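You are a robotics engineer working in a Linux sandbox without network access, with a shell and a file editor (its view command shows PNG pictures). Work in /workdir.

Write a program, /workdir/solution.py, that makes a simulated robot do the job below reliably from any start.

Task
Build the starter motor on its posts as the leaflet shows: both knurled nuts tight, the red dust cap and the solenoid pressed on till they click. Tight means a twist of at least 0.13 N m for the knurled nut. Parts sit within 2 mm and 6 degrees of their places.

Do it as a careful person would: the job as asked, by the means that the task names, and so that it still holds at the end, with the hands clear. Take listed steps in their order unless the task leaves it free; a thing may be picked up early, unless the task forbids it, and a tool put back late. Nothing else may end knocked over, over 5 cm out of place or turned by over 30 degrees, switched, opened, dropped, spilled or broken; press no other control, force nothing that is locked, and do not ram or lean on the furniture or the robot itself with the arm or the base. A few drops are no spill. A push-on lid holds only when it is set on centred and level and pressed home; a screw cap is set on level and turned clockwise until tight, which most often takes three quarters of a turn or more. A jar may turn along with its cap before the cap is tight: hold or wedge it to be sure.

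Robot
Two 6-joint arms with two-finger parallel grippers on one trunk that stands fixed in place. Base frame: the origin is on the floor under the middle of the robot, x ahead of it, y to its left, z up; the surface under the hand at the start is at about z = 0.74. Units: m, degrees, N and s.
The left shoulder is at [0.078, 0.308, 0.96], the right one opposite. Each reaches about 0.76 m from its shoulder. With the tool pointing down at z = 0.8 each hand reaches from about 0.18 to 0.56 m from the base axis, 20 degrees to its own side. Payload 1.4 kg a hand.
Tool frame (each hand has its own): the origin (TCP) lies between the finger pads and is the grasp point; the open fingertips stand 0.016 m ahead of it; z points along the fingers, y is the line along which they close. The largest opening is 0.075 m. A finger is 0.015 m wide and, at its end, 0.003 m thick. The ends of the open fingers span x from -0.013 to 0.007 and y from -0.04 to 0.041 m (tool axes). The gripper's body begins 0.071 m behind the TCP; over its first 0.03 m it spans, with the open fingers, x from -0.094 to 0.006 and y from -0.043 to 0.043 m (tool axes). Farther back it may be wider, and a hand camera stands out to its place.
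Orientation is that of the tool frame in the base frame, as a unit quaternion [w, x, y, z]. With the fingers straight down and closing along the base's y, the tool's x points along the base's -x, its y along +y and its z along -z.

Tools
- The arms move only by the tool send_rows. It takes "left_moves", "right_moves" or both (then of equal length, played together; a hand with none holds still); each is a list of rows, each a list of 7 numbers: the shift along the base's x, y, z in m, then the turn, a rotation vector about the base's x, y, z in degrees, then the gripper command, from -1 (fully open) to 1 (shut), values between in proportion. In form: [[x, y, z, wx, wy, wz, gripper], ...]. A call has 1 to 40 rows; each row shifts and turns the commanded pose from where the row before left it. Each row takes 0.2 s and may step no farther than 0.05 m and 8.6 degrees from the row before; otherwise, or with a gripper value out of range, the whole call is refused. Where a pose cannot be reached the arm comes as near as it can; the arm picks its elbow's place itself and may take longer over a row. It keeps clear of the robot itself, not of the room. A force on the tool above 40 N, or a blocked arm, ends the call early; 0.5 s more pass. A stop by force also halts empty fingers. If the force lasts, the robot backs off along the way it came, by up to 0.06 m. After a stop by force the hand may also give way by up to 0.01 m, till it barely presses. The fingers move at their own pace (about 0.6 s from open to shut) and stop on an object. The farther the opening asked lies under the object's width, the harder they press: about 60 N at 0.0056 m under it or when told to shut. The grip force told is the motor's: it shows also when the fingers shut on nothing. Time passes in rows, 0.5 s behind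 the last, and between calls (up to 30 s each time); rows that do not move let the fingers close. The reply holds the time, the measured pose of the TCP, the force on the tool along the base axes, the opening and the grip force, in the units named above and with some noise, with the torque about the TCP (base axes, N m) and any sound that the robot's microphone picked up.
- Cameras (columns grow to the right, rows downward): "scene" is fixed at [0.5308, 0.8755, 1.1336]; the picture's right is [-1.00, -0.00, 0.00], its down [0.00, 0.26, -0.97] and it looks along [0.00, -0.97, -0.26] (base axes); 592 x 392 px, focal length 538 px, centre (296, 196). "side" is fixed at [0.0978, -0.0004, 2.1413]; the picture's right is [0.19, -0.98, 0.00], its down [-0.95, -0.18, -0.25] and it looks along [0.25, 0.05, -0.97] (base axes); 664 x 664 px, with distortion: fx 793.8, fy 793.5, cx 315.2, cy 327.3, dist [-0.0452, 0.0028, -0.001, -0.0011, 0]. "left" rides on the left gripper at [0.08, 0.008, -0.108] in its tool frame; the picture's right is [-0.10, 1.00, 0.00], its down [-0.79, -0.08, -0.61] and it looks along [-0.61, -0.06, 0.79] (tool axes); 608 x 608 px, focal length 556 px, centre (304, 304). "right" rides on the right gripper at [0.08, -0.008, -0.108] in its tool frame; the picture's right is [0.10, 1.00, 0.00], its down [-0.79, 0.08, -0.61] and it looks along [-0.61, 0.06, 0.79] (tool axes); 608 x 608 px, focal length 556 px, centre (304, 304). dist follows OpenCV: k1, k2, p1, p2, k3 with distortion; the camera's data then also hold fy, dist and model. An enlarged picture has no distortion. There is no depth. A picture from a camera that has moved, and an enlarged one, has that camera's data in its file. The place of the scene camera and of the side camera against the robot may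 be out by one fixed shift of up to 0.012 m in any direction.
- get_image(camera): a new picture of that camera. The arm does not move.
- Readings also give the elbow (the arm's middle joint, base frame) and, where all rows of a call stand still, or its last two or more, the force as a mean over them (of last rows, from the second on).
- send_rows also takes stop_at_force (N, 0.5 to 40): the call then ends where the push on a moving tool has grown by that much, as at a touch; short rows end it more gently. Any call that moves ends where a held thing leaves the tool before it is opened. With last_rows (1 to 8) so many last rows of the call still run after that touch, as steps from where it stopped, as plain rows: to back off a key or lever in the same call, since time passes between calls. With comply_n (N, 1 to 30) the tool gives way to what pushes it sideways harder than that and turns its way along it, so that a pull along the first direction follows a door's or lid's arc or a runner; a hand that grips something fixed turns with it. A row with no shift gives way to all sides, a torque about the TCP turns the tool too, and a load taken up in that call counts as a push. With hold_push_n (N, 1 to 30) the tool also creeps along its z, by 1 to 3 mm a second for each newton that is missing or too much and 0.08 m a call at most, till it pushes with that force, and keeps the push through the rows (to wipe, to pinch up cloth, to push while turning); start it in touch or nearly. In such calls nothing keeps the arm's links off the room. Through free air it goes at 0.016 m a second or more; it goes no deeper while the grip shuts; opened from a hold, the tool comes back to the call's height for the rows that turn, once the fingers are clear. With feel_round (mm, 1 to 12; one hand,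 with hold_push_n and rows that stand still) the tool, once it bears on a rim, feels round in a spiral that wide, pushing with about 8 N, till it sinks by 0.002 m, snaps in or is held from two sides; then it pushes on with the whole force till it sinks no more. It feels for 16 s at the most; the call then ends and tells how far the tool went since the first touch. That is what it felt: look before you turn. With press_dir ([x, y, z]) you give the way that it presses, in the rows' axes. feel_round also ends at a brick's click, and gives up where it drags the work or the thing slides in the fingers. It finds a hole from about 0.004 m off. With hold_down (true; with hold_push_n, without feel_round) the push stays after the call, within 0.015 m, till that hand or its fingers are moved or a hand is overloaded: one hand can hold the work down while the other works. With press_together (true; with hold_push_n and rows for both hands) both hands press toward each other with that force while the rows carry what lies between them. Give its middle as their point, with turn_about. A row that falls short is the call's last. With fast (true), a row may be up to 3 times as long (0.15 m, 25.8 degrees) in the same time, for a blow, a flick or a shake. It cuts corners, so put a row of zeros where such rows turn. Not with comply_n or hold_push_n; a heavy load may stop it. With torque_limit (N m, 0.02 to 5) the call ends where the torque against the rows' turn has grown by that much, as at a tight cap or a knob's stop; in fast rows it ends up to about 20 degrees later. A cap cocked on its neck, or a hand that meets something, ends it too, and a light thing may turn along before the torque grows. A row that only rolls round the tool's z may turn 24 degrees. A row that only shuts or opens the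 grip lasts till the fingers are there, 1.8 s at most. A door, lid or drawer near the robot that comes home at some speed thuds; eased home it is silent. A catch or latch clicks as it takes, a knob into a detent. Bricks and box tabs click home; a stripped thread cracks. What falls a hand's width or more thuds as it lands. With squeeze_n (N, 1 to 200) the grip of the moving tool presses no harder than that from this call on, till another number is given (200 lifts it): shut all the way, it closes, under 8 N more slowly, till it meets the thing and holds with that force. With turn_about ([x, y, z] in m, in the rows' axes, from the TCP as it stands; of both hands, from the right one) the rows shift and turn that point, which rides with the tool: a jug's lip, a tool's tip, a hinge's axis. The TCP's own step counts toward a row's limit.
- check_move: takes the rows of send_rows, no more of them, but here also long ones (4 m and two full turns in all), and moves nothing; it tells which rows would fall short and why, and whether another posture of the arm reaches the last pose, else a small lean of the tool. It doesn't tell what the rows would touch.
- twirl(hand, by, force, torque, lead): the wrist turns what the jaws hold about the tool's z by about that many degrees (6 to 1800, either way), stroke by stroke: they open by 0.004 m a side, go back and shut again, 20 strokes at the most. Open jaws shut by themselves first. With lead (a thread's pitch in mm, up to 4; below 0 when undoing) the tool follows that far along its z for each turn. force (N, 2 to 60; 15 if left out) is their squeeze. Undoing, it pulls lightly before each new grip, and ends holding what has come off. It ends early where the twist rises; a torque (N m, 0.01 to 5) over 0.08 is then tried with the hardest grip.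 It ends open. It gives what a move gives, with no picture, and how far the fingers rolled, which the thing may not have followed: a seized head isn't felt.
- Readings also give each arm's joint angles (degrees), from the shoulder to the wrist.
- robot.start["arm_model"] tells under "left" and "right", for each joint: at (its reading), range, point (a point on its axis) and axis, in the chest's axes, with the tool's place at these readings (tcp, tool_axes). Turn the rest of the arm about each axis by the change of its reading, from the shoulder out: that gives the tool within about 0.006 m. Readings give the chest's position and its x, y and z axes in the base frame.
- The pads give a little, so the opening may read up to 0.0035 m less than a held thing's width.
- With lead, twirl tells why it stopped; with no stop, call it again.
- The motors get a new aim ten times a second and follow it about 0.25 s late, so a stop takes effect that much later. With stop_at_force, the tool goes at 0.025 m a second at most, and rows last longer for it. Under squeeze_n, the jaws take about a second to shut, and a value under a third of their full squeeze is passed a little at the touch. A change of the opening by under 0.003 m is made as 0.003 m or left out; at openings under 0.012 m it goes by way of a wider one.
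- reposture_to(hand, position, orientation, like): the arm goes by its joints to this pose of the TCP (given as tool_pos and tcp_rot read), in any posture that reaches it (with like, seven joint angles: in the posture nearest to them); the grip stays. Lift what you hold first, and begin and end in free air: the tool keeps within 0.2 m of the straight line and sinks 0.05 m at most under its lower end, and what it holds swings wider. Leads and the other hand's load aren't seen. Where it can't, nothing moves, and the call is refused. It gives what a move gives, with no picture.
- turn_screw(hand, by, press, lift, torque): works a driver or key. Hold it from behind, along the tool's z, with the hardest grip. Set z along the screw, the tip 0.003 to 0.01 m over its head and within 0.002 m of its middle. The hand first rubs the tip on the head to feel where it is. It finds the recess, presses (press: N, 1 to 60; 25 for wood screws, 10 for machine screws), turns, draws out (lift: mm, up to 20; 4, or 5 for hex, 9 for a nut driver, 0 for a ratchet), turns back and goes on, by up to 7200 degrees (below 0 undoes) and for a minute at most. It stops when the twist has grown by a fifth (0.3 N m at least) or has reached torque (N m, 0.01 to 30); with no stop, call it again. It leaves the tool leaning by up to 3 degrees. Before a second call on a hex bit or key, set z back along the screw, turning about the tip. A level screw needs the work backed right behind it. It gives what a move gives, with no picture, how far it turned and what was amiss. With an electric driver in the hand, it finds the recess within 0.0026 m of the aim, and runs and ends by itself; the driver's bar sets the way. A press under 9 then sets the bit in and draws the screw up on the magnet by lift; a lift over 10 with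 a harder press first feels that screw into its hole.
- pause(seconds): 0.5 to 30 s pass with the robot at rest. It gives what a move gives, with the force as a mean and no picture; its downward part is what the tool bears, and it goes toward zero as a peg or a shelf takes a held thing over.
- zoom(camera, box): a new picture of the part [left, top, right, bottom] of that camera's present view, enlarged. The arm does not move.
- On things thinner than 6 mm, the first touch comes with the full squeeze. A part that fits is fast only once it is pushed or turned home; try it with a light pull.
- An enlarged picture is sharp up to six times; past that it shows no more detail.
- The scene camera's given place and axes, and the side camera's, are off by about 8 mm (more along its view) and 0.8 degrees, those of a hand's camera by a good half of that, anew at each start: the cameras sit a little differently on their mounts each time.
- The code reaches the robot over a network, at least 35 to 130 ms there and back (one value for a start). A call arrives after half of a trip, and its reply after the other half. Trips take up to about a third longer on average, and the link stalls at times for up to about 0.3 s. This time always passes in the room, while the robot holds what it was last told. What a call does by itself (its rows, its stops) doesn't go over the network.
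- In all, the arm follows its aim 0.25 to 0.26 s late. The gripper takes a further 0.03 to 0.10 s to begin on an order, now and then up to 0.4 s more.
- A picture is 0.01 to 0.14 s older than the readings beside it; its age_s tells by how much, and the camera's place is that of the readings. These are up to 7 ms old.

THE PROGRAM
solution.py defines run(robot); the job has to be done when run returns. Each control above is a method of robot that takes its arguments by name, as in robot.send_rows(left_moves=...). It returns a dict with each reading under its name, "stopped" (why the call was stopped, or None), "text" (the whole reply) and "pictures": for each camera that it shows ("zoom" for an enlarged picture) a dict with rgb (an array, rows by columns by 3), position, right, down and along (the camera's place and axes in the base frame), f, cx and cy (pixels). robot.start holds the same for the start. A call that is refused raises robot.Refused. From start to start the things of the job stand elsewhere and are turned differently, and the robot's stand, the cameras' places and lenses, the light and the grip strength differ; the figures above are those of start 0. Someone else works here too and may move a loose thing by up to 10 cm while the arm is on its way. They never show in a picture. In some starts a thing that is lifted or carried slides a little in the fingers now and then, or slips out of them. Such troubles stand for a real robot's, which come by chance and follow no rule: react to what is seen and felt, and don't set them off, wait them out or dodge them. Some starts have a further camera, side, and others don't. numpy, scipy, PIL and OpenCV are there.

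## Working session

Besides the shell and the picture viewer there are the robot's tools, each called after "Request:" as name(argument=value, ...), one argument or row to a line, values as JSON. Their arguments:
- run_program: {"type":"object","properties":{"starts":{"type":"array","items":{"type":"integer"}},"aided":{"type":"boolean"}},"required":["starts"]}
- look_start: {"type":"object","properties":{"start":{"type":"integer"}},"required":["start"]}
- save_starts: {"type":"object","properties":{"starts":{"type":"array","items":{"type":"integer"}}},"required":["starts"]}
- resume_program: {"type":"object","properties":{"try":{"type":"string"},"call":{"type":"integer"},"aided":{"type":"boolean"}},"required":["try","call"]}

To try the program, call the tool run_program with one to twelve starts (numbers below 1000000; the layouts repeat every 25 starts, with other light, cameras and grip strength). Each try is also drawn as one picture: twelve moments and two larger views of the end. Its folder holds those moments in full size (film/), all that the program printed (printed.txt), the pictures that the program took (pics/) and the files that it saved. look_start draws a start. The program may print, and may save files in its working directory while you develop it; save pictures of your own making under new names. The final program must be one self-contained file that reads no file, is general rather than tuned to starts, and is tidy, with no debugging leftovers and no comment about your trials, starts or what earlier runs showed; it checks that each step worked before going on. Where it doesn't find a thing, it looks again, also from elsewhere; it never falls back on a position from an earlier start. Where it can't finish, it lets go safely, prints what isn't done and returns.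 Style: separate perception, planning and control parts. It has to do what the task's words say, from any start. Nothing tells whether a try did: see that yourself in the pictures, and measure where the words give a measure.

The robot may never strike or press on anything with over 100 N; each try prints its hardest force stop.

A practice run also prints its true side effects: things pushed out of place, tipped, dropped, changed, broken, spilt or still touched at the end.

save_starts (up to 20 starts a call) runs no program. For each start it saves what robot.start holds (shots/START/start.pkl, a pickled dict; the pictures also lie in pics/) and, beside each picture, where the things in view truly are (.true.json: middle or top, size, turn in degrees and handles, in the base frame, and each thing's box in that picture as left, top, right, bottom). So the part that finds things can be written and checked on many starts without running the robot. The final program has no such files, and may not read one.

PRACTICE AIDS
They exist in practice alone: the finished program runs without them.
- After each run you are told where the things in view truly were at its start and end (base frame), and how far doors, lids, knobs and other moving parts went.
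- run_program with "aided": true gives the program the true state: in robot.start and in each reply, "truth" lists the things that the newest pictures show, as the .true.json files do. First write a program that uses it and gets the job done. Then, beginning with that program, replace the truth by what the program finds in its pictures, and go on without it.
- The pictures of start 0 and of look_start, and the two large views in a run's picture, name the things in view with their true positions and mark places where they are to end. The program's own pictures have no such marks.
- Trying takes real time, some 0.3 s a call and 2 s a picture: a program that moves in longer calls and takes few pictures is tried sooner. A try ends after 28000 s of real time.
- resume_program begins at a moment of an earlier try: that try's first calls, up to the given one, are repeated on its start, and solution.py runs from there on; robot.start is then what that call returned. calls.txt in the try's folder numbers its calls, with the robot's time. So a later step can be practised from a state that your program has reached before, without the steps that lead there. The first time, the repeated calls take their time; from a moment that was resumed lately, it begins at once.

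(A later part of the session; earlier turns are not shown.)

```bash
cd /workdir && cat src/o_insertion.py
```

```text
from n_handling import *


class Insertion(Placing):
    """Takes a held part down onto its seat, watched by both hands' cameras. Heights are in mm above the board."""

    def __init__(self, job, transfer):
        super().__init__(job, transfer)
        self.step = self.site.step
        self.gate = self.step.gates[0]
        self.last = self.step.seat[2] + self.give.lift / MM
        self.watchers, self.steady = [self.hand], False

    @property
    def seat(self):
        """The seat, right under the middle of the tight spot that is next."""
        drift = self.world.drift(self.step, self.gate.height + self.gate.lead)
        return shifted(self.world.bench @ seat_pose(self.step), drift * self.gate.on_base)

    def tool_at(self, height):
        return raised(self.tool_for(self.seat), EZ * (height - self.step.seat[2]) * MM)

    def offset(self, lead=0):
        """Where a point on the part's axis is: its miss across, and the height of the foot."""
        point = apply(inv(self.seat) @ self.tool @ self.load.T, EZ * lead * MM) / MM
        return point + EZ * (self.step.seat[2] - lead)

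    @property
    def height(self):
        return self.offset()[2]

    def point(self, height):
        return self.seat[:3, 3] + EZ * (height - self.step.seat[2]) * MM

    def look(self, height):
        """Measures the part against the motor."""
        views, load = self.sight.motor_views(self.watchers, self.point(height)), self.load
        fit = self.sight.measure_load(self.hand, views, self.steady)
        if self.step.base:
            self.sight.measure_built(self.world.built_part(self.step.base), views)
        note("load", views, [(load.kind.shape, fit.seen_at), (self.world.motor_shape(), [self.world.bench] * 2)], fit=fit,
             anchors=np.array([v.anchor_score for v in views]), moved=motion_between(self.tool @ load.T, fit.T, fit.T[:3, 3]))
        if not any(view.anchored for view in views):
            raise Stuck("the motor can't be made out")
        if fit.score > 0.35:
            load.T, load.score, self.steady = inv(self.tool) @ fit.T, fit.score, True

    def check_way(self):
        """Makes sure that the hand still has room on the way down, with the part lying in it as it does."""
        tools = np.array([self.tool_at(height) for height in np.linspace(self.gate.height + 3, self.last, 5)])
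        width = self.load.width
        if self.site.others.clearance(tools, width, width, enough=MM).min() < -1.2 * MM or solve_joints(self.hand, tools)[1].min() < 1.5:
            raise Stuck(f"the {self.load.kind.name} has shifted in the hand")

    def align(self, above, aside):
        """Brings the part to a height over the next tight spot, so placed that the shoulder alone will swing it in."""
        height, lead, play, _ = self.gate
        rig, hand, dropped = self.rig, self.hand, self.last > height + 1
        if self.height > above + 10:
            rig.go_straight(hand, self.tool_at(above + 5), 0.008, rest=2, free=True)
        across = max((0.45 if dropped else 0.55) * play, 0.35)
        tolerances = across, across, min(above - height - 1, 1.6), 2.0, 2.0, 1.5 if self.step.kind.period else 10
        for attempt in range(4 if dropped else 3):
            self.look(height + lead)
            self.check_way()
            sink = jacobian(hand, rig.joints(hand), self.point(height + lead))[:3, 1]
            goal = raised(self.tool_at(above), (sink / sink[2] * [1, 1, 0] * (above - height) * (not dropped) + aside) * MM)
            point = apply(self.load.T, EZ * lead * MM)
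            note("miss", miss=rig.miss(hand, goal, point, tolerances) * in_metres(tolerances), foot=self.offset(lead))
            if rig.is_within(hand, goal, point, np.multiply(tolerances, 1.25 + 0.15 * attempt)):
                break
            rig.settle(hand, goal, point, tolerances, 7 if dropped else 5)

    def swing_down(self, depth, strain=0.7):
        """Lowers the part with the shoulder alone, until it is at a depth or bears on something."""
        rig, arm = self.rig, self.arm
        for _ in range(5):
            sink = jacobian(self.hand, rig.joints(self.hand), self.point(self.height))[2, 1]
            if self.height < depth + 1 or (arm.way[1] > 0 and arm.strain[1] > strain):
                break
            rig.step_joints(self.hand, SHOULDER_JOINT * min(self.height - depth, 6) * MM / -sink, rest=1)
            note("swing", foot=self.offset(), strain=arm.strain)
        return self.height < depth + 1.4

    def wiggle(self, push, radius):
        """Bears down lightly and circles about the seat's axis."""
        self.arm.push, centre = push, self.tool_at(self.height)
        circle = [raised(centre, heading(a) * radius * MM * min(a / 270, 1, (900 - a) / 180)) for a in range(45, 901, 45)]
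        self.rig.follow(self.hand, circle, rest=1)
        self.arm.push = 0.0
        note("wiggle", foot=self.offset(), strain=self.arm.strain)

    def enter(self, gate, depth):
        """Takes the part through a tight spot, feeling round for it where it does not go in at once."""
        self.gate = gate
        above = max(np.clip(self.height, gate.height + 2, gate.height + 3), self.last)
        for attempt, aside in enumerate((0 * EX, 0 * EX, EY, -EY, -EX, EX)):
            self.align(above, aside * gate.play)
            if self.last > gate.height + 1 or self.goes_in(depth, attempt):
                return
            self.rig.go_straight(self.hand, self.tool_at(above + 1), 0.004, rest=1)
            self.steady = False
        raise Stuck(f"the {self.load.kind.name} does not go in")

    def goes_in(self, depth, attempt):
        if not self.swing_down(depth):
            self.wiggle(min(1.5 + attempt, 4), min(2 + 0.7 * attempt, 4))
        return self.height < depth + 1.4

    def lower(self):
        """Lets the part down where it is guided."""
        if self.last >= self.step.gates[-1].height - 2.5:
            return
        enough = self.last + (2.5 if self.give.lift else 1.0)
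        if self.height > enough + 3:
            self.rig.go_straight(self.hand, self.tool_at(self.last), 0.005, rest=1)
            note("down", foot=self.offset(), strain=self.arm.strain)
        for push in (1.5, 3):
            if self.height > enough and not self.swing_down(enough - 1.5):
                self.wiggle(push, 1.5)
        if self.height > max(self.last, self.step.seat[2] + self.step.slide) + 3.5:
            raise Stuck(f"the {self.load.kind.name} does not go down")

    def approach(self):
        hand, kind, first = self.hand, self.step.kind, self.gate.height
        hover, lowest = self.tool_at(first + 12), self.tool_at(self.last)
        sweep = np.array([raised(hover, self.give.carry), hover, lowest, raised(lowest, self.give.way)])
        self.mover.go_to(hand, sweep[0])
        self.mover.make_room(hand, sweep[:2])
        self.arm.exit = [tool[:3, 3] for tool in sweep[1::-1]]
        self.rig.go_straight(hand, hover, 0.012, rest=2, free=True)
        points = [heading(a) * kind.shape.girth + EZ * z for a in range(0, 360, 45) for z in (0.003, kind.height / 2)]
        self.watchers = self.mover.watch(hand, self.point(first + 3) + np.array(points), self.tool_at(first + 3), sweep)

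    def run(self):
        """Returns views of the seat after the hand has left it."""
        step = self.step
        self.approach()
        for gate, floor in zip(step.gates, [gate.height + 2 for gate in step.gates[1:]] + [self.last]):
            if self.height > gate.height - 1 and self.last < gate.height + 4:
                self.enter(gate, max(gate.height - 3.5, floor, self.last))
        self.lower()
        self.release(self.give.opening, self.give.way)
        return self.sight.motor_views(self.watchers, self.point(step.seat[2] + step.kind.height / MM))


class PlanetInsertion(Insertion):
    """A planet is taken down until it has caught its pin, or as far as the ring's rim lets the fingers go."""

    def __init__(self, job, transfer):
        super().__init__(job, transfer)
        self.rim, self.pin = (gate.height for gate in self.step.gates)
        self.last = self.pin - 2

    def check_way(self):
        if self.fingertips() < 0 or gap(self.tool_at(self.last), raised(self.planned, EZ * (self.last - self.step.seat[2]) * MM))[1] > 14:
            raise Stuck("the planet gear has shifted in the hand")

    def fingertips(self):
        return apply(inv(self.load.T), gripper_points(np.array([self.arm.width]))[0])[:, 2].min() / MM

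    def goes_in(self, depth, attempt):
        if self.swing_down(depth, strain=0.45):
            return True
        note("tips", tips=self.fingertips())
        if self.gate.height > self.pin or self.rim - self.fingertips() < self.pin - 1.2:
            return False
        self.look(self.pin)
        return math.hypot(*self.offset()[:2]) < 0.55 + 0.1 * attempt


class PressFit(Insertion):
    """A part that is pressed on till it clicks."""

    def goes_in(self, depth, attempt):
        if not self.swing_down(depth):
            self.wiggle(2 + attempt / 2, 2)
        return self.height < max(self.gate.height - 1.5, depth + 1.4)

    def lower(self):
        rig, hand, arm, seat = self.rig, self.hand, self.arm, self.step.seat[2]
        rig.heard = ""
        if self.height > seat + 10:
            rig.go_straight(hand, self.tool_at(seat + 6), 0.005, rest=1)
            note("down", foot=self.offset(), strain=arm.strain)
        self.swing_down(seat)
        if self.height > seat + 5:
            self.wiggle(3, 1.5)
        for push in range(3, 37, 3):
            before = self.offset()
            if "snap" in rig.heard:
                break
            if push == 18:
                rig.play({hand: [arm.aim]}, squeeze_n=max(self.load.kind.squeeze, 40))
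            arm.push = push
            rig.play({hand: [arm.aim]}, pace=0.2, rest=1)
            note("press", push=push, foot=self.offset(), strain=arm.strain, F=rig.reply[hand + "_wrist_force"], heard=rig.heard)
            if np.linalg.norm(self.offset() - before) > 9 or math.hypot(*self.offset()[:2]) > 4 + 0.15 * push:
                break
        arm.push = 0.0
        rig.play({hand: [arm.aim]}, pace=0.3, rest=1)
        if "snap" not in rig.heard:
            self.look(seat + 5)
            if self.height > seat + 0.7:
                raise Stuck(f"the {self.load.kind.name} has not clicked")


class NutInsertion(Insertion):
    """A nut is set on the end of its stud, where the thread begins."""

    THREAD = 164.5

    def goes_in(self, depth, attempt):
        if not self.swing_down(self.THREAD):
            self.wiggle(min(1.5 + attempt, 4), min(1.5 + 0.7 * attempt, 4))
        return self.height < self.THREAD + 2

    def lower(self):
        pass


INSERTIONS = {PLANET: PlanetInsertion, CAP: PressFit, SOLENOID: PressFit, NUT: NutInsertion}


class Tightening(Skill):
    """Turns a nut down its stud, in strokes about the stud's axis. Heights are in mm above the nut's seat."""

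    PITCH, CLEAR, TIGHT = 1.0, 0.15, 0.18

    def __init__(self, job, step, nut):
        self.seat, self.nut = job.world.seat(step), nut
        self.axis = np.r_[self.seat[:2, 3], job.world.board_top]
        plan = best_stroke(job.world, self.axis, nut)
        if plan is None:
            raise Stuck("there is no way to turn the nut")
        hand, self.stroke, self.entry = plan
        super().__init__(job, hand)
        self.watchers, self.height, self.at = [hand], 0.0, self.entry

    def tools(self, rows, lift=0.0):
        return raised(self.stroke[rows], np.multiply.outer(self.height + lift, EZ * MM))

    def look(self):
        views = self.sight.motor_views(self.watchers, apply(self.world.bench, self.nut.middle), without=self.nut)
        fit = self.sight.measure_nut(self.nut, views)
        note("nut", views, [(NUT.shape, fit.seen_at)], fit=fit, moved=motion_between(self.seat, fit.T, self.seat[:3, 3]), anchors=np.array([v.anchor_score for v in views]))
        if fit.score > 0.5 and any(view.anchored for view in views):
            self.height = (fit.T[2, 3] - self.seat[2, 3]) / MM
            self.nut.T = inv(self.world.bench) @ shifted(self.seat, EZ * self.height * MM)

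    def swing(self, to, lift=0.0, **options):
        """Turns the hand to a pose of the stroke, rising on the way by lift."""
        if to != self.at:
            rows = [*range(self.at, to, 4 if to > self.at else -4)[1:], to]
            self.rig.follow(self.hand, self.tools(rows, lift * (np.array(rows) != to)), pace=3.0, fast=True, rest=1, **options)
            self.at = to

    def take_hold(self, squeeze):
        self.swing(0, lift=3, free=True)
        self.rig.settle(self.hand, self.tools(0), EZ * 12 * MM, (2.2, 2.2, 1.3, 3, 3, 5), 4)
        self.rig.shut(self.hand, squeeze)
        if abs(self.arm.width - 16.6 * MM) > 2 * MM:
            raise Stuck("the grip has missed the nut")

    def turn(self, rows):
        """Turns the nut on by some poses of the stroke. Tells the twist there, beyond that of a nut that runs free."""
        to = min(self.at + rows, len(self.stroke) - 1)
        self.height -= (to - self.at) * STROKE_STEP / 360 * self.PITCH
        self.swing(to)
        twist = self.rig.reply[self.hand + "_torque"][2]
        note("turn", at=to, h=round(self.height, 2), w=self.arm.width, T=twist, s6=round(self.arm.strain[5], 2), heard=self.rig.heard)
        return twist - np.median(self.arm.free_twists or [0.04])

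    def let_go(self, look):
        self.rig.let_go(self.hand, NUT_OPENING)
        if look:
            self.swing(0, lift=3, free=True)
            self.look()

    def approach(self):
        above = raised(self.stroke[self.entry], EZ * NUT_HEADROOM)
        sweep = np.r_[self.stroke[::6], self.stroke[-1:], above[None]]
        self.mover.make_room(self.hand, sweep)
        self.mover.go_to(self.hand, above, NUT_OPENING)
        points = self.seat[:3, 3] + np.array([heading(a) * 10 + EZ * z for a in range(0, 360, 45) for z in (2, 11)]) * MM
        self.watchers = self.mover.watch(self.hand, points, self.stroke[0], sweep)
        self.look()
        self.rig.settle(self.hand, above, EZ * 12 * MM, (2.5, 2.5, 5, 3, 3, 5), 3)
        self.arm.exit = [above[:3, 3]]
        self.rig.go_straight(self.hand, self.tools(self.entry), 0.012, rest=2, free=True)

    def run_down(self):
        """Spins the nut in whole strokes with a light grip, until it is just clear of its seat."""
        seen = self.height
        for stroke in range(48):
            rows = int((self.height - self.CLEAR) / self.PITCH * 360 / STROKE_STEP)
            if rows < 12:
                return
            self.take_hold(10 + 5 * (stroke // 16))
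            self.turn(rows)
            self.arm.free_twists.append(self.rig.reply[self.hand + "_torque"][2])
            look = stroke % 4 == 3 or rows <= self.at
            self.let_go(look)
            if stroke % 12 == 11:
                if self.height > seen - 0.5:
                    break
                seen = self.height
        raise Stuck("the nut does not run down its stud")

    def pull_tight(self):
        """Turns the nut in short steps until the twist has risen, and then on until the jaws have slipped round it."""
        for stroke in range(8):
            self.take_hold(32 + 7 * (stroke // 3))
            twists = []
            while self.at < len(self.stroke) - 1 and max(twists[:-3], default=0) < self.TIGHT:
                twists.append(self.turn(3))
            self.let_go(look=True)
            if max(twists[:-2], default=0) >= self.TIGHT and self.height < 0.8:
                return
        raise Stuck("the nut does not get tight")

    def run(self, tight):
        self.approach()
        self.run_down()
        if tight:
            self.pull_tight()
        self.swing(self.entry, lift=3, free=True)
        self.rig.go_straight(self.hand, raised(self.stroke[self.entry], EZ * NUT_HEADROOM), 0.012)
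        self.arm.exit = []
```

```bash
cd /workdir && cat src/h_grasps.py
```

```text
from g_world import *

SPIN_STEP = 15
TYPICAL_SQUEEZE_COST = 0.3
# What it costs to take a planet down to some heights above its seat. The fingers can't always follow it into the ring.
PLANET_LIFTS = {10 * MM: 0.9, 6 * MM: 0.0, 4 * MM: -0.6}


def leaning_tool(azimuth, tilt):
    """Tool axes with the fingers leaning from straight down toward a heading, closing level."""
    z = heading(azimuth) * math.sin(math.radians(tilt)) - EZ * math.cos(math.radians(tilt))
    y = heading(azimuth + 90)
    return np.column_stack([cross(y, z), y, z])


def spins(turns):
    poses = np.tile(np.eye(4), (len(turns), 1, 1))
    poses[:, :3, :3] = Rotation.from_euler("z", np.reshape(turns, (-1, 1)), degrees=True).as_matrix()
    return poses


def symmetries(kind):
    """The motions that leave a part looking the same."""
    turns = spins(np.arange(0, 360, kind.period or SPIN_STEP))
    return np.concatenate([turns, end_for_end(kind) @ turns]) if kind.flips else turns


def end_for_end(kind):
    return pose(turn(EX, 180), EZ * kind.height)


# An aim of the tool at a hold is a row of: its turn about the part's axis, its tilt, a point of its pads (mm from their
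# middle, and from their tips), and the height on the part (mm) that this point is put at.
def usual_aims(kind, hold):
    span = hold.z1 - hold.z0
    heights = np.arange(hold.z0 - 4, hold.z1 + 6, 1.5) if span < 15 else np.linspace(hold.z0 + 4, hold.z1 - 4, 6)
    turns = [a for a in hold.turns or range(0, 360, SPIN_STEP) if a < (kind.period or 1)]
    aims = list(itertools.product(turns, range(-130, 141, 10), [0], [5] + [13] * (span > 11), heights))
    if kind is PLANET:
        aims += itertools.product([0], range(-45, -9, 5), [-4.8], [0], [hold.z1 - 2.3])
    return np.array(aims, float)


def random_aims(hold, seed, count=20000):
    rng = np.random.default_rng(seed)
    turns = rng.choice(hold.turns, count) if hold.turns else rng.uniform(0, 360, count)
    return np.c_[turns, rng.uniform((-180, -4, 0.3, hold.z0 - 2), (180, 4, 9, hold.z1 + 2), (count, 4))]


def aimed_tools(hold, aims):
    """The poses of the tool, in the part's frame, for some aims at a hold."""
    turns, tilt, aside, depth, height = aims.T
    tools = np.tile(np.eye(4), (len(aims), 1, 1))
    tools[:, :3, :3] = Rotation.from_euler("y", 180 - tilt[:, None], degrees=True).as_matrix()
    tools[:, :3, 3] = (np.r_[hold.at, 0] + np.outer(height, EZ) - tools[:, :3, 0] * aside[:, None]
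                       - tools[:, :3, 2] * (16 - depth[:, None])) * MM
    return spins(turns) @ tools


def pad_contact(hold, aims):
    """Length (mm) and middle height of the line along which the pads touch a hold, allowing for a small miss."""
    _, tilt, aside, depth, height = aims.T[..., None]
    heights, lengths = np.arange(hold.z0 + 0.25, hold.z1, 0.5), []
    sin, cos = np.sin(np.radians(tilt)), np.cos(np.radians(tilt))
    for miss in (-1.5, 1.5, 0):
        x, z = aside - miss * cos - (heights - height) * sin, 16 - depth + miss * sin - (heights - height) * cos
        front, back = (np.interp(z, FINGER_SECTIONS[::-1, 0], FINGER_SECTIONS[::-1, k]) for k in (1, 2))
        touching = (np.abs(z) < 16) & (x < front) & (x > np.maximum(back, -12))
        lengths.append(0.5 * touching.sum(1))
    return np.min(lengths, 0), touching @ heights / np.maximum(touching.sum(1), 1)


# A way to hold a part: the tool's pose in the part's frame, its cost, the width and the height at which the pads bear,
# the tool's tilt, and whether only the corners of the fingers hold.
Grip = namedtuple("Grip", "tool cost width contact tilt shallow")


def grips_at(kind, hold, aims):
    """Those of some aims at a hold that give a good grip."""
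    length, height = pad_contact(hold, aims)
    tools, width = aimed_tools(hold, aims), hold.width * MM
    good = length >= min(1.2 if kind is PLANET else 3.5 if kind.grams > 12 else 2.5, hold.z1 - hold.z0 - 0.8)
    if good.any():
        good[good] = Obstacles([(kind.shape, np.eye(4))]).clearance(tools[good], width + 2 * MM, width + 4 * MM, enough=MM) > 0.3 * MM
    _, tilt, _, depth, _ = aims.T
    cost = (1 + kind.grams / 140) * (2 / np.maximum(length, 1) - 0.08) + 0.15 * (depth < 10) + 0.4 * bool(hold.at[1] and not hold.turns)
    return [Grip(tools[k], cost[k], width, height[k] * MM, tilt[k], depth[k] == 0) for k in np.flatnonzero(good)]


class Grips:
    """Some grips on a kind of part, as arrays. Each makes a group with those that differ only by the part's symmetry."""

    def __init__(self, kind, grips):
        motions = symmetries(kind)
        self.listed, self.groups, self.group = grips, len(grips), np.repeat(np.arange(len(grips)), len(motions))
        tools, self.cost, self.width, self.contact, self.tilt, self.shallow = (np.array(column)[self.group] for column in zip(*grips))
        self.tools = np.tile(motions, (len(grips), 1, 1)) @ tools


@functools.lru_cache(2)
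def grips_of(kind):
    return Grips(kind, [grip for hold in kind.holds for grip in grips_at(kind, hold, usual_aims(kind, hold))])


class Load(Thing):
    """A part in a hand: its pose in the tool frame, and the grip that it was taken with."""

    def __init__(self, kind, T, grip):
        super().__init__(kind, T)
        self.grip, self.width = grip, grip.width

    def grips(self):
        """The grip as it is now."""
        return Grips(self.kind, [self.grip._replace(tool=inv(self.T), cost=0.0)])


def raised(tools, by):
    tools = np.array(tools)
    tools[..., :3, 3] += by
    return tools


def raised_along(tool, shifts):
    return raised(np.tile(tool, (len(shifts), 1, 1)), shifts)


def comes_from_above(tools):
    return (np.abs(tools[:, 2, 1]) < 0.55) & (tools[:, 2, 2] < 0.2)


def reach_cost(hand, tools):
    """How awkward tool poses are for an arm; infinite where it can't take them."""
    q, margin = solve_joints(hand, tools)
    cost = 2.0 / np.maximum(margin, 1) + 0.3 * (np.abs(q[:, 4] - 90) / 60) ** 2 + 0.1 * (q[:, 5] / 100) ** 2
    cost += (np.maximum(55 - q[:, 2], 0) / 16) ** 2
    room = trunk_gap(hand, tools)
    return np.where((margin > 4.5) & (room > 3 * MM), cost + 0.5 * (room < 18 * MM), np.inf)


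# How the hand comes to a part or leaves it: the grip used, how far above the pose the part is let go, the opening,
# the straight way of the open hand into free air, and that of the hand with the part once it has lifted it free.
Access = namedtuple("Access", "cost index lift opening way carry")


def headroom(world, thing, T):
    """How far a part has to rise from a pose to come free of any holder, or of the motor, that it is in."""
    skin = apply(T, thing.kind.shape.skin)
    middle = apply(T, thing.kind.shape.middle)[:2]
    points = np.vstack([apply(at, shape.skin) for shape, at in [(HOLDERS, world.bench), *world.motor()]])
    around = np.linalg.norm(points[:, :2] - middle, axis=1) < min(thing.kind.shape.girth, np.linalg.norm(skin[:, :2] - middle, axis=1).max()) + MM
    return max(points[around, 2].max(initial=0) - skin[:, 2].min() + 5 * MM, 10 * MM)


class Setting:
    """A part, and all that is in the way of a hand that moves it."""

    def __init__(self, world, thing):
        self.world, self.thing, self.others = world, thing, Obstacles(world.bodies(without=thing) + [(MOUNT, np.eye(4))])


class Site:
    """A pose of a part, and what each grip costs there. The costs are guesses until they have been checked."""

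    def __init__(self, setting, T, step=None, grips=None):
        self.setting, self.world, self.thing, self.others = setting, setting.world, setting.thing, setting.others
        self.T, self.up, self.step, self.grips = T, T[2, :3], step, grips or grips_of(self.thing.kind)
        self.headroom = (step.gates[0].height - step.seat[2] + 12) * MM if step else headroom(self.world, self.thing, T)
        lifts = np.unique(np.linspace(0, step.slide if step else 0, 8).round())
        self.lifts = {lift * MM: 1.2 * lift / max(lifts[-1], 15) for lift in lifts[::-1]}
        if self.thing.kind is PLANET and step:
            self.lifts = PLANET_LIFTS
        self.checked, self.costs = {}, {hand: self.guess(hand) for hand in HANDS}

    def tools(self, rows):
        return self.T @ self.grips.tools[rows]

    def guess(self, hand):
        tools, kind = self.T @ self.grips.tools, self.thing.kind
        cost = np.full(len(tools), np.inf)
        least, most = self.step.tilts if self.step else ANY_TILT
        rows = np.flatnonzero(comes_from_above(tools) & (self.grips.tilt >= least) & (self.grips.tilt <= most))
        if self.step and kind is PLANET:
            rows = rows[self.grips.shallow[rows]]
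        cost[rows] = reach_cost(hand, tools[rows]) * (1 + self.grips.shallow[rows])
        if not self.step:
            rows = np.flatnonzero(np.isfinite(cost) & self.grips.shallow)
            cost[rows[~self.can_touch_down(tools[rows])]] = np.inf
        rows = np.flatnonzero(np.isfinite(cost))
        cost[rows] += 0.5 * reach_cost(hand, raised(tools[rows], EZ * self.headroom))
        above_ground = ground_clearance(self.world, tools[rows], self.grips.width[rows] + 10 * MM)
        cost[rows] += np.where(above_ground > 1.4 * MM, 2 * MM / np.maximum(above_ground, MM) - 0.05, np.inf)
        for side, failed in self.world.failed_tools:
            alike = (np.einsum("nij,ij->n", tools[:, :3, :3], failed[:3, :3]) > 2.8) & (np.linalg.norm(tools[:, :3, 3] - failed[:3, 3], axis=1) < 0.025)
            cost += 0.7 * alike * (side == hand)
        lever = np.abs(self.grips.contact - kind.height / 2) * math.hypot(*self.T[:2, 2])
        return cost + 1.5 * np.abs(tools[:, 2, 1]) + lever * kind.grams * 0.12 + TYPICAL_SQUEEZE_COST

    def can_touch_down(self, tools):
        """Whether the fingertips can be set on the ground round a part that lies flat, with nothing else touching."""
        world, middle = self.world, apply(self.T, self.thing.kind.shape.middle)
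        level = world.ground(middle)
        if abs(self.T[2, 2]) < 0.99 or middle[2] - level > 8 * MM or not len(tools):
            return np.zeros(len(tools), bool)
        points = transformed(tools, gripper_points(np.full(len(tools), 30 * MM)))
        sink = points[..., 2].min(1) - level
        heights = points[..., 2] - sink[:, None]
        free = (heights > world.ground(points, 7 * MM) - 0.1 * MM) & ((heights > level + MM) | (world.ground(points, -3 * MM) >= level))
        return free.all(1) & (self.others.clearance(raised(tools, -np.outer(sink, EZ)), 16 * MM, 30 * MM, enough=3 * MM) > 2 * MM)

    def best_of_groups(self, hand):
        return self.costs[hand].reshape(self.grips.groups, -1).min(1)

    def check(self, hand, group):
        """The best access with a grip of a group, or None where checking it has made it dearer."""
        rows = np.flatnonzero((self.grips.group == group) & np.isfinite(self.costs[hand]))
        rows = rows[np.argsort(self.costs[hand][rows])]
        if (hand, rows[0]) in self.checked:
            return self.checked[hand, rows[0]]
        rows = np.array([k for k in rows[:8] if (hand, k) not in self.checked])
        widths = self.grips.width[rows]
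        least = 0.7 * MM if self.step else 2.5 * MM
        margins = (2.0, 4.0) if self.step else (5.0, 9.0)
        best = {}
        for count, (lift, margin) in enumerate(itertools.product(self.lifts, margins)):
            live = np.array([count == 0 or k in best for k in rows])
            openings = np.minimum(widths[live] + 2 * margin * MM, FULL_OPENING)
            room = self.others.clearance(raised(self.tools(rows[live]), EZ * lift), widths[live], openings, enough=8 * MM)
            for k, opening, space in zip(rows[live], openings, room):
                cost = least / max(space, 1e-4) * 1.5 + self.lifts[lift] + 0.1 * (margin == margins[0])
                if space > least and (k not in best or cost < best[k][0]):
                    best[k] = cost, lift, opening
        for k in rows:
            ways = self.ways_out(hand, k, *best[k][1:]) if k in best else None
            self.costs[hand][k] += np.inf if ways is None else best[k][0] - TYPICAL_SQUEEZE_COST
            self.checked[hand, k] = None if ways is None else Access(self.costs[hand][k], k, *best[k][1:], *ways)
        return None

    def ways_out(self, hand, index, lift, opening):
        """The ways into free air of the open hand and of the hand with the part, or None."""
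        tool, width, shape = self.tools(index), self.grips.width[index], self.thing.kind.shape
        way = way_out(hand, raised(tool, EZ * lift), opening, [self.others, Obstacles([(shape, self.T)])])
        rising = raised_along(tool, np.outer(np.linspace(lift, self.headroom, 6)[1:], EZ))
        if way is None or self.others.clearance(rising, width, width, enough=2 * MM).min() < 0.8 * MM:
            return None
        carry = way_out(hand, rising[-1], width, [self.others], (shape, inv(self.grips.tools[index])))
        return None if carry is None else (way, carry)


def way_out(hand, tool, opening, obstacles, load=None):
    """The shortest straight way that takes a hand into free air: up, back along its fingers, or aslant."""
    closing, back = tool[:3, 1], -tool[:3, 2]
    lengths = np.array([4, 10, 18, 28, 40, 55, 70, 85, 100, 120, 140, 160]) * MM
    aside = unit(cross(closing, EZ))
    for direction in [unit(EZ - closing[2] * closing), back, unit(back + EZ)] + [unit(EZ + k * aside) for k in (1, -1)]:
        tools = raised_along(tool, np.outer(lengths, direction))
        room = np.min([some.clearance(tools, opening, opening, load) for some in obstacles], 0)
        good = np.minimum.accumulate(room) > (2.5 if load else 0.7) * MM
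        good &= np.minimum.accumulate(solve_joints(hand, tools)[1]) > 3
        good &= (np.minimum.accumulate(room[::-1])[::-1] > 11 * MM) & (lengths > 25 * MM)
        if good.any():
            return direction * lengths[good.argmax()]
    return None


def spare_grips(site):
    """Grips for a loose part that is hard to get at: those of very many, drawn at random, that fit where it lies."""
    kind, fitting = site.thing.kind, []
    for hold, seed in itertools.product(kind.holds, range(8)):
        aims = random_aims(hold, seed)
        tools = site.T @ aimed_tools(hold, aims)
        rows = np.flatnonzero(comes_from_above(tools))
        rows = rows[np.isfinite(np.minimum(*(reach_cost(hand, tools[rows]) for hand in HANDS)))][:2000]
        rows = rows[ground_clearance(site.world, tools[rows], (hold.width + 10) * MM) > 1.4 * MM]
        if len(rows):
            rows = rows[site.others.clearance(tools[rows], hold.width * MM, (hold.width + 10) * MM, enough=3 * MM) > 2.5 * MM]
            fitting += grips_at(kind, hold, aims[rows[:40]]) if len(rows) else []
    return fitting and Grips(kind, fitting)


class InHand:
    """The start of a route for a part that a hand holds already."""

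    def __init__(self, world, hand, load):
        self.setting, self.hand, self.grips, self.up = Setting(world, load), hand, load.grips(), -load.T[2, :3]

    def best_of_groups(self, hand):
        return np.array([0.0 if hand == self.hand else np.inf])

    def check(self, hand, group):
        return True


Transfer = namedtuple("Transfer", "cost hand source target take give")


def transfer_costs(source, target):
    style = source.grips.cost.reshape(source.grips.groups, -1)[:, 0]
    return np.array([style + source.best_of_groups(hand) + target.best_of_groups(hand) for hand in HANDS])


def best_transfer(source, target, at_most=np.inf):
    """The cheapest way to carry a part from one site to another in one grip."""
    while True:
        costs = transfer_costs(source, target)
        side, group = np.unravel_index(costs.argmin(), costs.shape)
        if not costs[side, group] < at_most:
            return None
        give = target.check(HANDS[side], group)
        take = give and source.check(HANDS[side], group)
        if take:
            return Transfer(costs[side, group], HANDS[side], source, target, take, give)
```

```bash
cd /workdir && cat src/p_job.py src/n_handling.py
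```

```text
from o_insertion import *

ATTEMPTS = 10
NUT_STEPS = [step for step in STEPS if step.kind is NUT]


class Job:
    """Builds the motor step by step, and tries again where something goes wrong."""

    def __init__(self, robot):
        self.robot = robot
        self.calibration = Calibration(robot.start)
        self.world = World(self.calibration.bench())
        self.rig = Rig(robot, self.calibration)
        self.sight = Sight(robot, self.rig, self.calibration, self.world)
        self.mover = Mover(self.rig, self.calibration, self.world)
        self.scout = Scout(self)
        self.last_seen, self.nuts_tight = {}, False

    def holder(self):
        return next((hand for hand in HANDS if self.rig.arms[hand].load), None)

    def plan(self, step, direct):
        """The next move that takes a part of the step's kind toward its seat, or else another out of its way."""
        hand, world = self.holder(), self.world
        if hand:
            here = InHand(world, hand, self.rig.arms[hand].load)
            transfer = (here.setting.thing.kind is step.kind and next_transfer(here, step, direct)[0]) or way_down(here)
        else:
            things = [thing for thing in world.loose if thing.kind is step.kind]
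            things = [thing for thing in things if world.on_motor(thing)] or things
            plans = [next_transfer(Site(Setting(world, thing), thing.T), step) for thing in things]
            transfer = min(plans, key=lambda plan: plan[1])[0] or clearing_move(world, things[0], step)
        if transfer is None:
            raise Stuck(f"there is no way to grip the {step.kind.name}")
        note("==", kind=transfer.target.thing.kind.name, hand=transfer.hand, cost=round(transfer.cost, 1), tilt=transfer.target.grips.tilt[transfer.give.index], lift=transfer.give.lift, direct=bool(transfer.target.step))
        return transfer

    def perform(self, skill):
        """Runs a skill. The pose of the hand at which one has failed is shunned from then on."""
        try:
            return skill.run()
        except Stuck:
            self.world.failed_tools.append((skill.hand, skill.planned))
            raise

    def look_at_seat(self, step):
        """Views of a step's seat from both hands, from places chosen for that."""
        seat, kind, views = self.world.seat(step), step.kind, []
        points = apply(seat, np.array([heading(a) * kind.shape.girth * 0.8 + EZ * kind.height for a in range(0, 360, 45)]))
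        for hand in HANDS:
            def preference(lines):
                length = np.linalg.norm(lines, axis=1)
                return 4 * length + np.abs(lines[:, 2] / length + 0.7) + lines[:, 1] / length * SIDE[hand]

            self.mover.park(other(hand))
            if self.mover.look_from(hand, points, (0.2, 0.25, 0.31), preference, self.world.motor()):
                views += self.sight.motor_views([hand], points.mean(0))
        return views

    def check_seat(self, step, views):
        """Books a part as built if the views show it on its seat, and as loose if they show it near there."""
        world, kind, seat = self.world, step.kind, self.world.seat(step)
        if kind is NUT:
            seat = shifted(seat, EZ * (NutInsertion.THREAD - step.seat[2]) * MM)
        for again in (False, True):
            views = self.look_at_seat(step) if again or not views else views
            fit = self.sight.measure_seated(kind, seat, views)
            seen = any(view.anchored for view in views) and fit.score > 0.45 and credit_for(kind, fit, views, world.motor()) > 0.25
            note("after", views, [(kind.shape, fit.seen_at), (world.motor_shape(), [world.bench] * 2)], fit=fit, moved=motion_between(seat, fit.T, seat[:3, 3]), anchors=np.array([v.anchor_score for v in views]), paint=round(painted(kind, fit, views, world.motor()), 2))
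            if seen and is_seated(kind, fit.T, seat):
                world.built.append(Thing(kind, inv(world.bench) @ (fit.T if kind in LOOSELY_SEATED else seat)))
                return True
        if seen:
            world.loose.append(Thing(kind, fit.T))
        else:
            self.last_seen[kind] = seat[:3, 3]
        return False

    def recover(self, trouble):
        """Takes both hands back into free air after a trouble."""
        note("TROUBLE", trouble=trouble)
        if isinstance(trouble, Lost):
            self.last_seen[trouble.kind] = trouble.where
        for hand, arm in self.rig.arms.items():
            try:
                if arm.grip > 0.99 and not arm.load:
                    self.rig.let_go(hand, arm.width + 10 * MM)
                self.mover.back_out(hand)
            except Stuck as further:
                self.recover(further)

    def is_missing(self, kind):
        known = self.world.built + self.world.loose + [arm.load for arm in self.rig.arms.values() if arm.load]
        return sum(thing.kind is kind for thing in known) < sum(step.kind is kind for step in STEPS)

    def find_again(self, step):
        """Looks for a lost part. Tells whether it has turned up on its seat."""
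        where = self.last_seen.pop(step.kind, None)
        if where is not None and np.linalg.norm((where - self.world.seat(step)[:3, 3])[:2]) < 0.03 and where[2] > self.world.seat(step)[2, 3] + MM:
            loose = len(self.world.loose)
            if self.check_seat(step, []):
                return True
            if len(self.world.loose) > loose:
                return False
        self.scout.search(step.kind, where)
        return False

    def build(self, step):
        """Puts a part on its seat, by way of the board where it has to be gripped anew."""
        kind, world, failures = step.kind, self.world, 0
        world.failed_tools = []
        for _ in range(ATTEMPTS):
            try:
                for lost in [lost for lost in self.last_seen if lost is not kind]:
                    self.scout.search(lost, self.last_seen.pop(lost))
                if self.is_missing(kind) and self.find_again(step):
                    return
                transfer = self.plan(step, direct=failures < 2)
                if not self.holder():
                    failures = 0
                    self.perform(Picking(self, transfer))
                if transfer.target.step is None:
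                    self.perform(SettingDown(self, transfer))
                elif self.check_seat(step, self.perform(INSERTIONS.get(kind, Insertion)(self, transfer))):
                    return
            except Stuck as trouble:
                failures += 1
                self.recover(trouble)
        raise Stuck(f"the {kind.name} could not be put in its place")

    def tighten(self):
        """Runs both nuts down before either is pulled tight, so that the bracket stays level."""
        far, near = zip(NUT_STEPS, [thing for thing in self.world.built if thing.kind is NUT])
        for (step, nut), tight in ((far, False), (near, True), (far, True)):
            for attempt in range(4):
                try:
                    Tightening(self, step, nut).run(tight)
                    break
                except Stuck as trouble:
                    self.recover(trouble)
            else:
                raise Stuck("a nut could not be tightened")
        self.nuts_tight = True

    def prepare(self):
        self.scout.calibrate(view_of(self.robot.start["pictures"]["scene"]))
        self.scout.survey([step.kind for step in STEPS])

    def assemble(self):
        for step in STEPS[len(self.world.built):]:
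            self.build(step)
            if step is NUT_STEPS[-1]:
                self.tighten()

    def stand_clear(self):
        """Sets down whatever is still held, and parks both hands."""
        for _ in range(4):
            try:
                if hand := self.holder():
                    transfer = way_down(InHand(self.world, hand, self.rig.arms[hand].load))
                    if transfer:
                        self.perform(SettingDown(self, transfer))
                for hand in HANDS:
                    self.mover.rise(hand)
                return
            except Stuck as trouble:
                self.recover(trouble)

    def left_to_do(self):
        return [f"fit the {step.kind.name}" for step in STEPS[len(self.world.built):]] + ["tighten the nuts"] * (not self.nuts_tight)


def run(robot):
    job = Job(robot)
    try:
        job.prepare()
        job.assemble()
    except Stuck as trouble:
        print(f"Stopped, since {trouble}. Not done: {', '.join(job.left_to_do())}.")
    else:
        print("The starter motor is built.")
    job.stand_clear()
from mm_scout import *


class Skill:
    """Something that one hand does in the course of a transfer."""

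    def __init__(self, job, hand):
        self.rig, self.sight, self.mover, self.world = job.rig, job.sight, job.mover, job.world
        self.hand, self.arm = hand, job.rig.arms[hand]

    @property
    def tool(self):
        return self.rig.tool(self.hand)

    def release(self, opening, way):
        self.arm.exit = [self.tool[:3, 3] + way]
        self.rig.let_go(self.hand, opening)
        self.rig.go_straight(self.hand, raised(self.tool, way), 0.012)
        self.arm.exit = []


class Picking(Skill):
    """Takes up a loose part."""

    def __init__(self, job, transfer):
        super().__init__(job, transfer.hand)
        self.site, self.take, self.thing = transfer.source, transfer.take, transfer.source.thing
        self.grip, self.planned = self.site.grips.tools[self.take.index], self.site.tools(self.take.index)

    @property
    def goal(self):
        return self.thing.T @ self.grip

    def locate(self):
        """Measures the part from where the hand's camera is."""
        thing, kind = self.thing, self.thing.kind
        view = self.sight.picture(self.hand, thing.middle, kind.shape.radius + 15 * MM)
        occluders = self.world.bodies(without=thing)
        fit = self.sight.measure_thing(thing, view, 10)
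        turned = refined(kind, fit.T, [view], occluders, stiffness((2, 2, 0.7), (2, 2, 10)))
        if gap(turned.T, fit.T)[1] > 10 and support(kind, turned, [view], occluders) > 1.08 * support(kind, fit, [view], occluders):
            fit = turned
        note("locate", [view], [(kind.shape, fit.seen_at)], fit=fit, moved=motion_between(thing.T, fit.T, thing.middle), paint=round(painted(kind, fit, [view], occluders), 2))
        if fit.score < 0.4 or credit_for(kind, fit, [view], occluders) < 0.25:
            self.world.loose.remove(thing)
            raise Lost(kind, thing.middle, "is not where it was")
        thing.T, self.arm.fix = fit.T, fit.T @ inv(fit.seen_at[0])

    def inspect(self):
        thing, skin = self.thing, self.thing.kind.shape.skin

        def preference(lines):
            length = np.linalg.norm(lines, axis=1)
            return 4 * length + np.abs(lines[:, 2] / length + 0.75)

        if not self.mover.look_from(self.hand, apply(thing.T, skin[::len(skin) // 20 + 1]), (0.18, 0.23, 0.3), preference,
                                    self.world.bodies(without=thing)):
            raise Stuck(f"the {thing.kind.name} can't be seen")
        self.locate()

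    def approach(self):
        """Brings the open hand to the start of its way in, measuring the part from as near as it can."""
        hand, take = self.hand, self.take
        nearer = [raised(self.goal, unit(take.way) * d) for d in np.arange(min(np.linalg.norm(take.way), 0.05), 0.012, -0.005)]
        shares = [self.sight.would_show(hand, tool, take.opening, self.thing) for tool in nearer]
        self.mover.make_room(hand, [self.goal, raised(self.goal, take.way)])
        if max(shares) < 0.5:
            self.inspect()
        self.mover.go_to(hand, raised(self.goal, take.way), take.opening)
        self.arm.exit = [self.tool[:3, 3]]
        if max(shares) >= 0.5:
            lookout = next(tool for tool, share in zip(nearer, shares) if share > max(shares) - 0.1)
            if gap(lookout, self.tool)[0] > 8 * MM:
                self.rig.go_straight(hand, lookout, 0.02, rest=1, free=True)
            self.locate()
        distance, angle = gap(self.goal, self.planned)
        if distance > 9 * MM or angle > 12:
            raise Stuck(f"the {self.thing.kind.name} lies otherwise than was planned for")

    def feel_ground(self):
        """Sets the open fingertips lightly on the ground round the part, to learn how high the hand truly is."""
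        rig, hand, arm = self.rig, self.hand, self.arm
        spot = self.thing.middle - EZ * self.thing.kind.height / 2

        def over_ground(tool):
            return apply(tool, gripper_points(np.array([arm.width]))[0])[:, 2].min() - spot[2]

        sink = jacobian(hand, rig.joints(hand), spot)[2, 1]
        rig.go_straight(hand, raised(self.goal, -EZ * (over_ground(self.goal) + 3 * MM)), 0.006, rest=1)
        for _ in range(4):
            before = over_ground(self.tool)
            rig.step_joints(hand, SHOULDER_JOINT * 3 * MM / -sink, rest=1)
            error = over_ground(self.tool)
            note("touch", before=before / MM, error=error / MM, strain=arm.strain)
            if before - error < 0.7 * MM and arm.strain[1] > 0.25:
                break
        line = spot - apply(self.tool, self.rig.calibration.mount(hand)[:3, 3])
        arm.fix = shifted(arm.fix, line / -line[2] * np.clip(error + 0.2 * MM, -3.5 * MM, 3.5 * MM))
        rig.go_straight(hand, self.goal, 0.006, rest=2, free=True)

    def run(self):
        rig, hand, arm, thing, take, grips = self.rig, self.hand, self.arm, self.thing, self.take, self.site.grips
        self.approach()
        rig.go_straight(hand, raised(self.goal, unit(take.way) * 4 * MM), 0.015, rest=2, free=True)
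        if grips.shallow[take.index]:
            self.feel_ground()
        tolerances = (1.0, 1.0, 0.4, 3, 3, 4) if grips.shallow[take.index] else (1.3, 1.3, 1.0, 2, 2, 3)
        rig.settle(hand, self.goal, EZ * 13 * MM, tolerances, 7)
        note("at grip", miss=motion_between(self.tool, self.goal, self.goal[:3, 3]))
        rig.shut(hand, thing.kind.squeeze)
        note("shut", width=arm.width, miss=motion_between(self.tool, self.goal, self.goal[:3, 3]))
        width = grips.width[take.index]
        if abs(arm.width - width + 1.2 * MM) > 3.5 * MM or arm.width < 0.4 * width:
            self.release(take.opening, take.way)
            raise Stuck(f"the grip has missed the {thing.kind.name}")
        held = inv(self.tool) @ thing.T
        arm.hold(Load(thing.kind, shifted(held, EY * (inv(self.grip) - held)[1, 3]), grips.listed[grips.group[take.index]]))
        self.world.loose.remove(thing)
        lifted = raised(self.tool, EZ * self.site.headroom)
        arm.exit = [lifted[:3, 3], lifted[:3, 3] + take.carry]
        rig.go_straight(hand, lifted, 0.008)
        rig.go_straight(hand, raised(lifted, take.carry), 0.015)
        arm.exit = []


class Placing(Skill):
    """Puts down what a hand holds."""

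    def __init__(self, job, transfer):
        super().__init__(job, transfer.hand)
        self.site, self.give, self.load = transfer.target, transfer.give, self.arm.load
        self.planned = self.site.tools(self.give.index)
        if self.load.kind.flips and (self.planned @ self.load.T)[:3, 2] @ self.site.T[:3, 2] < 0:
            self.load.T = self.load.T @ end_for_end(self.load.kind)

    def tool_for(self, T):
        """The tool pose that has the part at a pose, turned about its axis as near as it can be to the plan."""
        tools = T @ spins(np.arange(0, 360, self.load.kind.period or 2)) @ inv(self.load.T)
        return tools[np.einsum("nij,ij->n", tools[:, :3, :3], self.planned[:3, :3]).argmax()]


class SettingDown(Placing):
    """Sets a part down on the board, to be gripped anew."""

    def run(self):
        rig, hand, arm, give = self.rig, self.hand, self.arm, self.give
        goal = self.tool_for(self.site.T)
        above = raised(goal, EZ * self.site.headroom)
        self.mover.make_room(hand, [goal, raised(above, give.carry)])
        self.mover.go_to(hand, raised(above, give.carry))
        arm.exit = [above[:3, 3], self.tool[:3, 3]]
        rig.go_straight(hand, above, 0.012, rest=2, free=True)
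        rig.settle(hand, above, self.load.middle, (4, 4, 3, 1.5, 1.5, 5), 2)
        rig.go_straight(hand, raised(goal, -EZ * 2 * MM), 0.004, rest=1)
        sink = jacobian(hand, rig.joints(hand), apply(goal, self.load.middle))[2, 1]
        for _ in range(5):
            before = self.tool[2, 3]
            rig.step_joints(hand, SHOULDER_JOINT * 3 * MM / -sink, rest=1)
            note("set", over=(self.tool[2, 3] - goal[2, 3]) / MM, strain=arm.strain)
            if before - self.tool[2, 3] < MM and arm.strain[1] > 0.25:
                break
        self.world.loose.append(Thing(self.load.kind, come_to_rest(self.world, self.load.kind, self.tool @ self.load.T)))
        self.release(give.opening, give.way)
```

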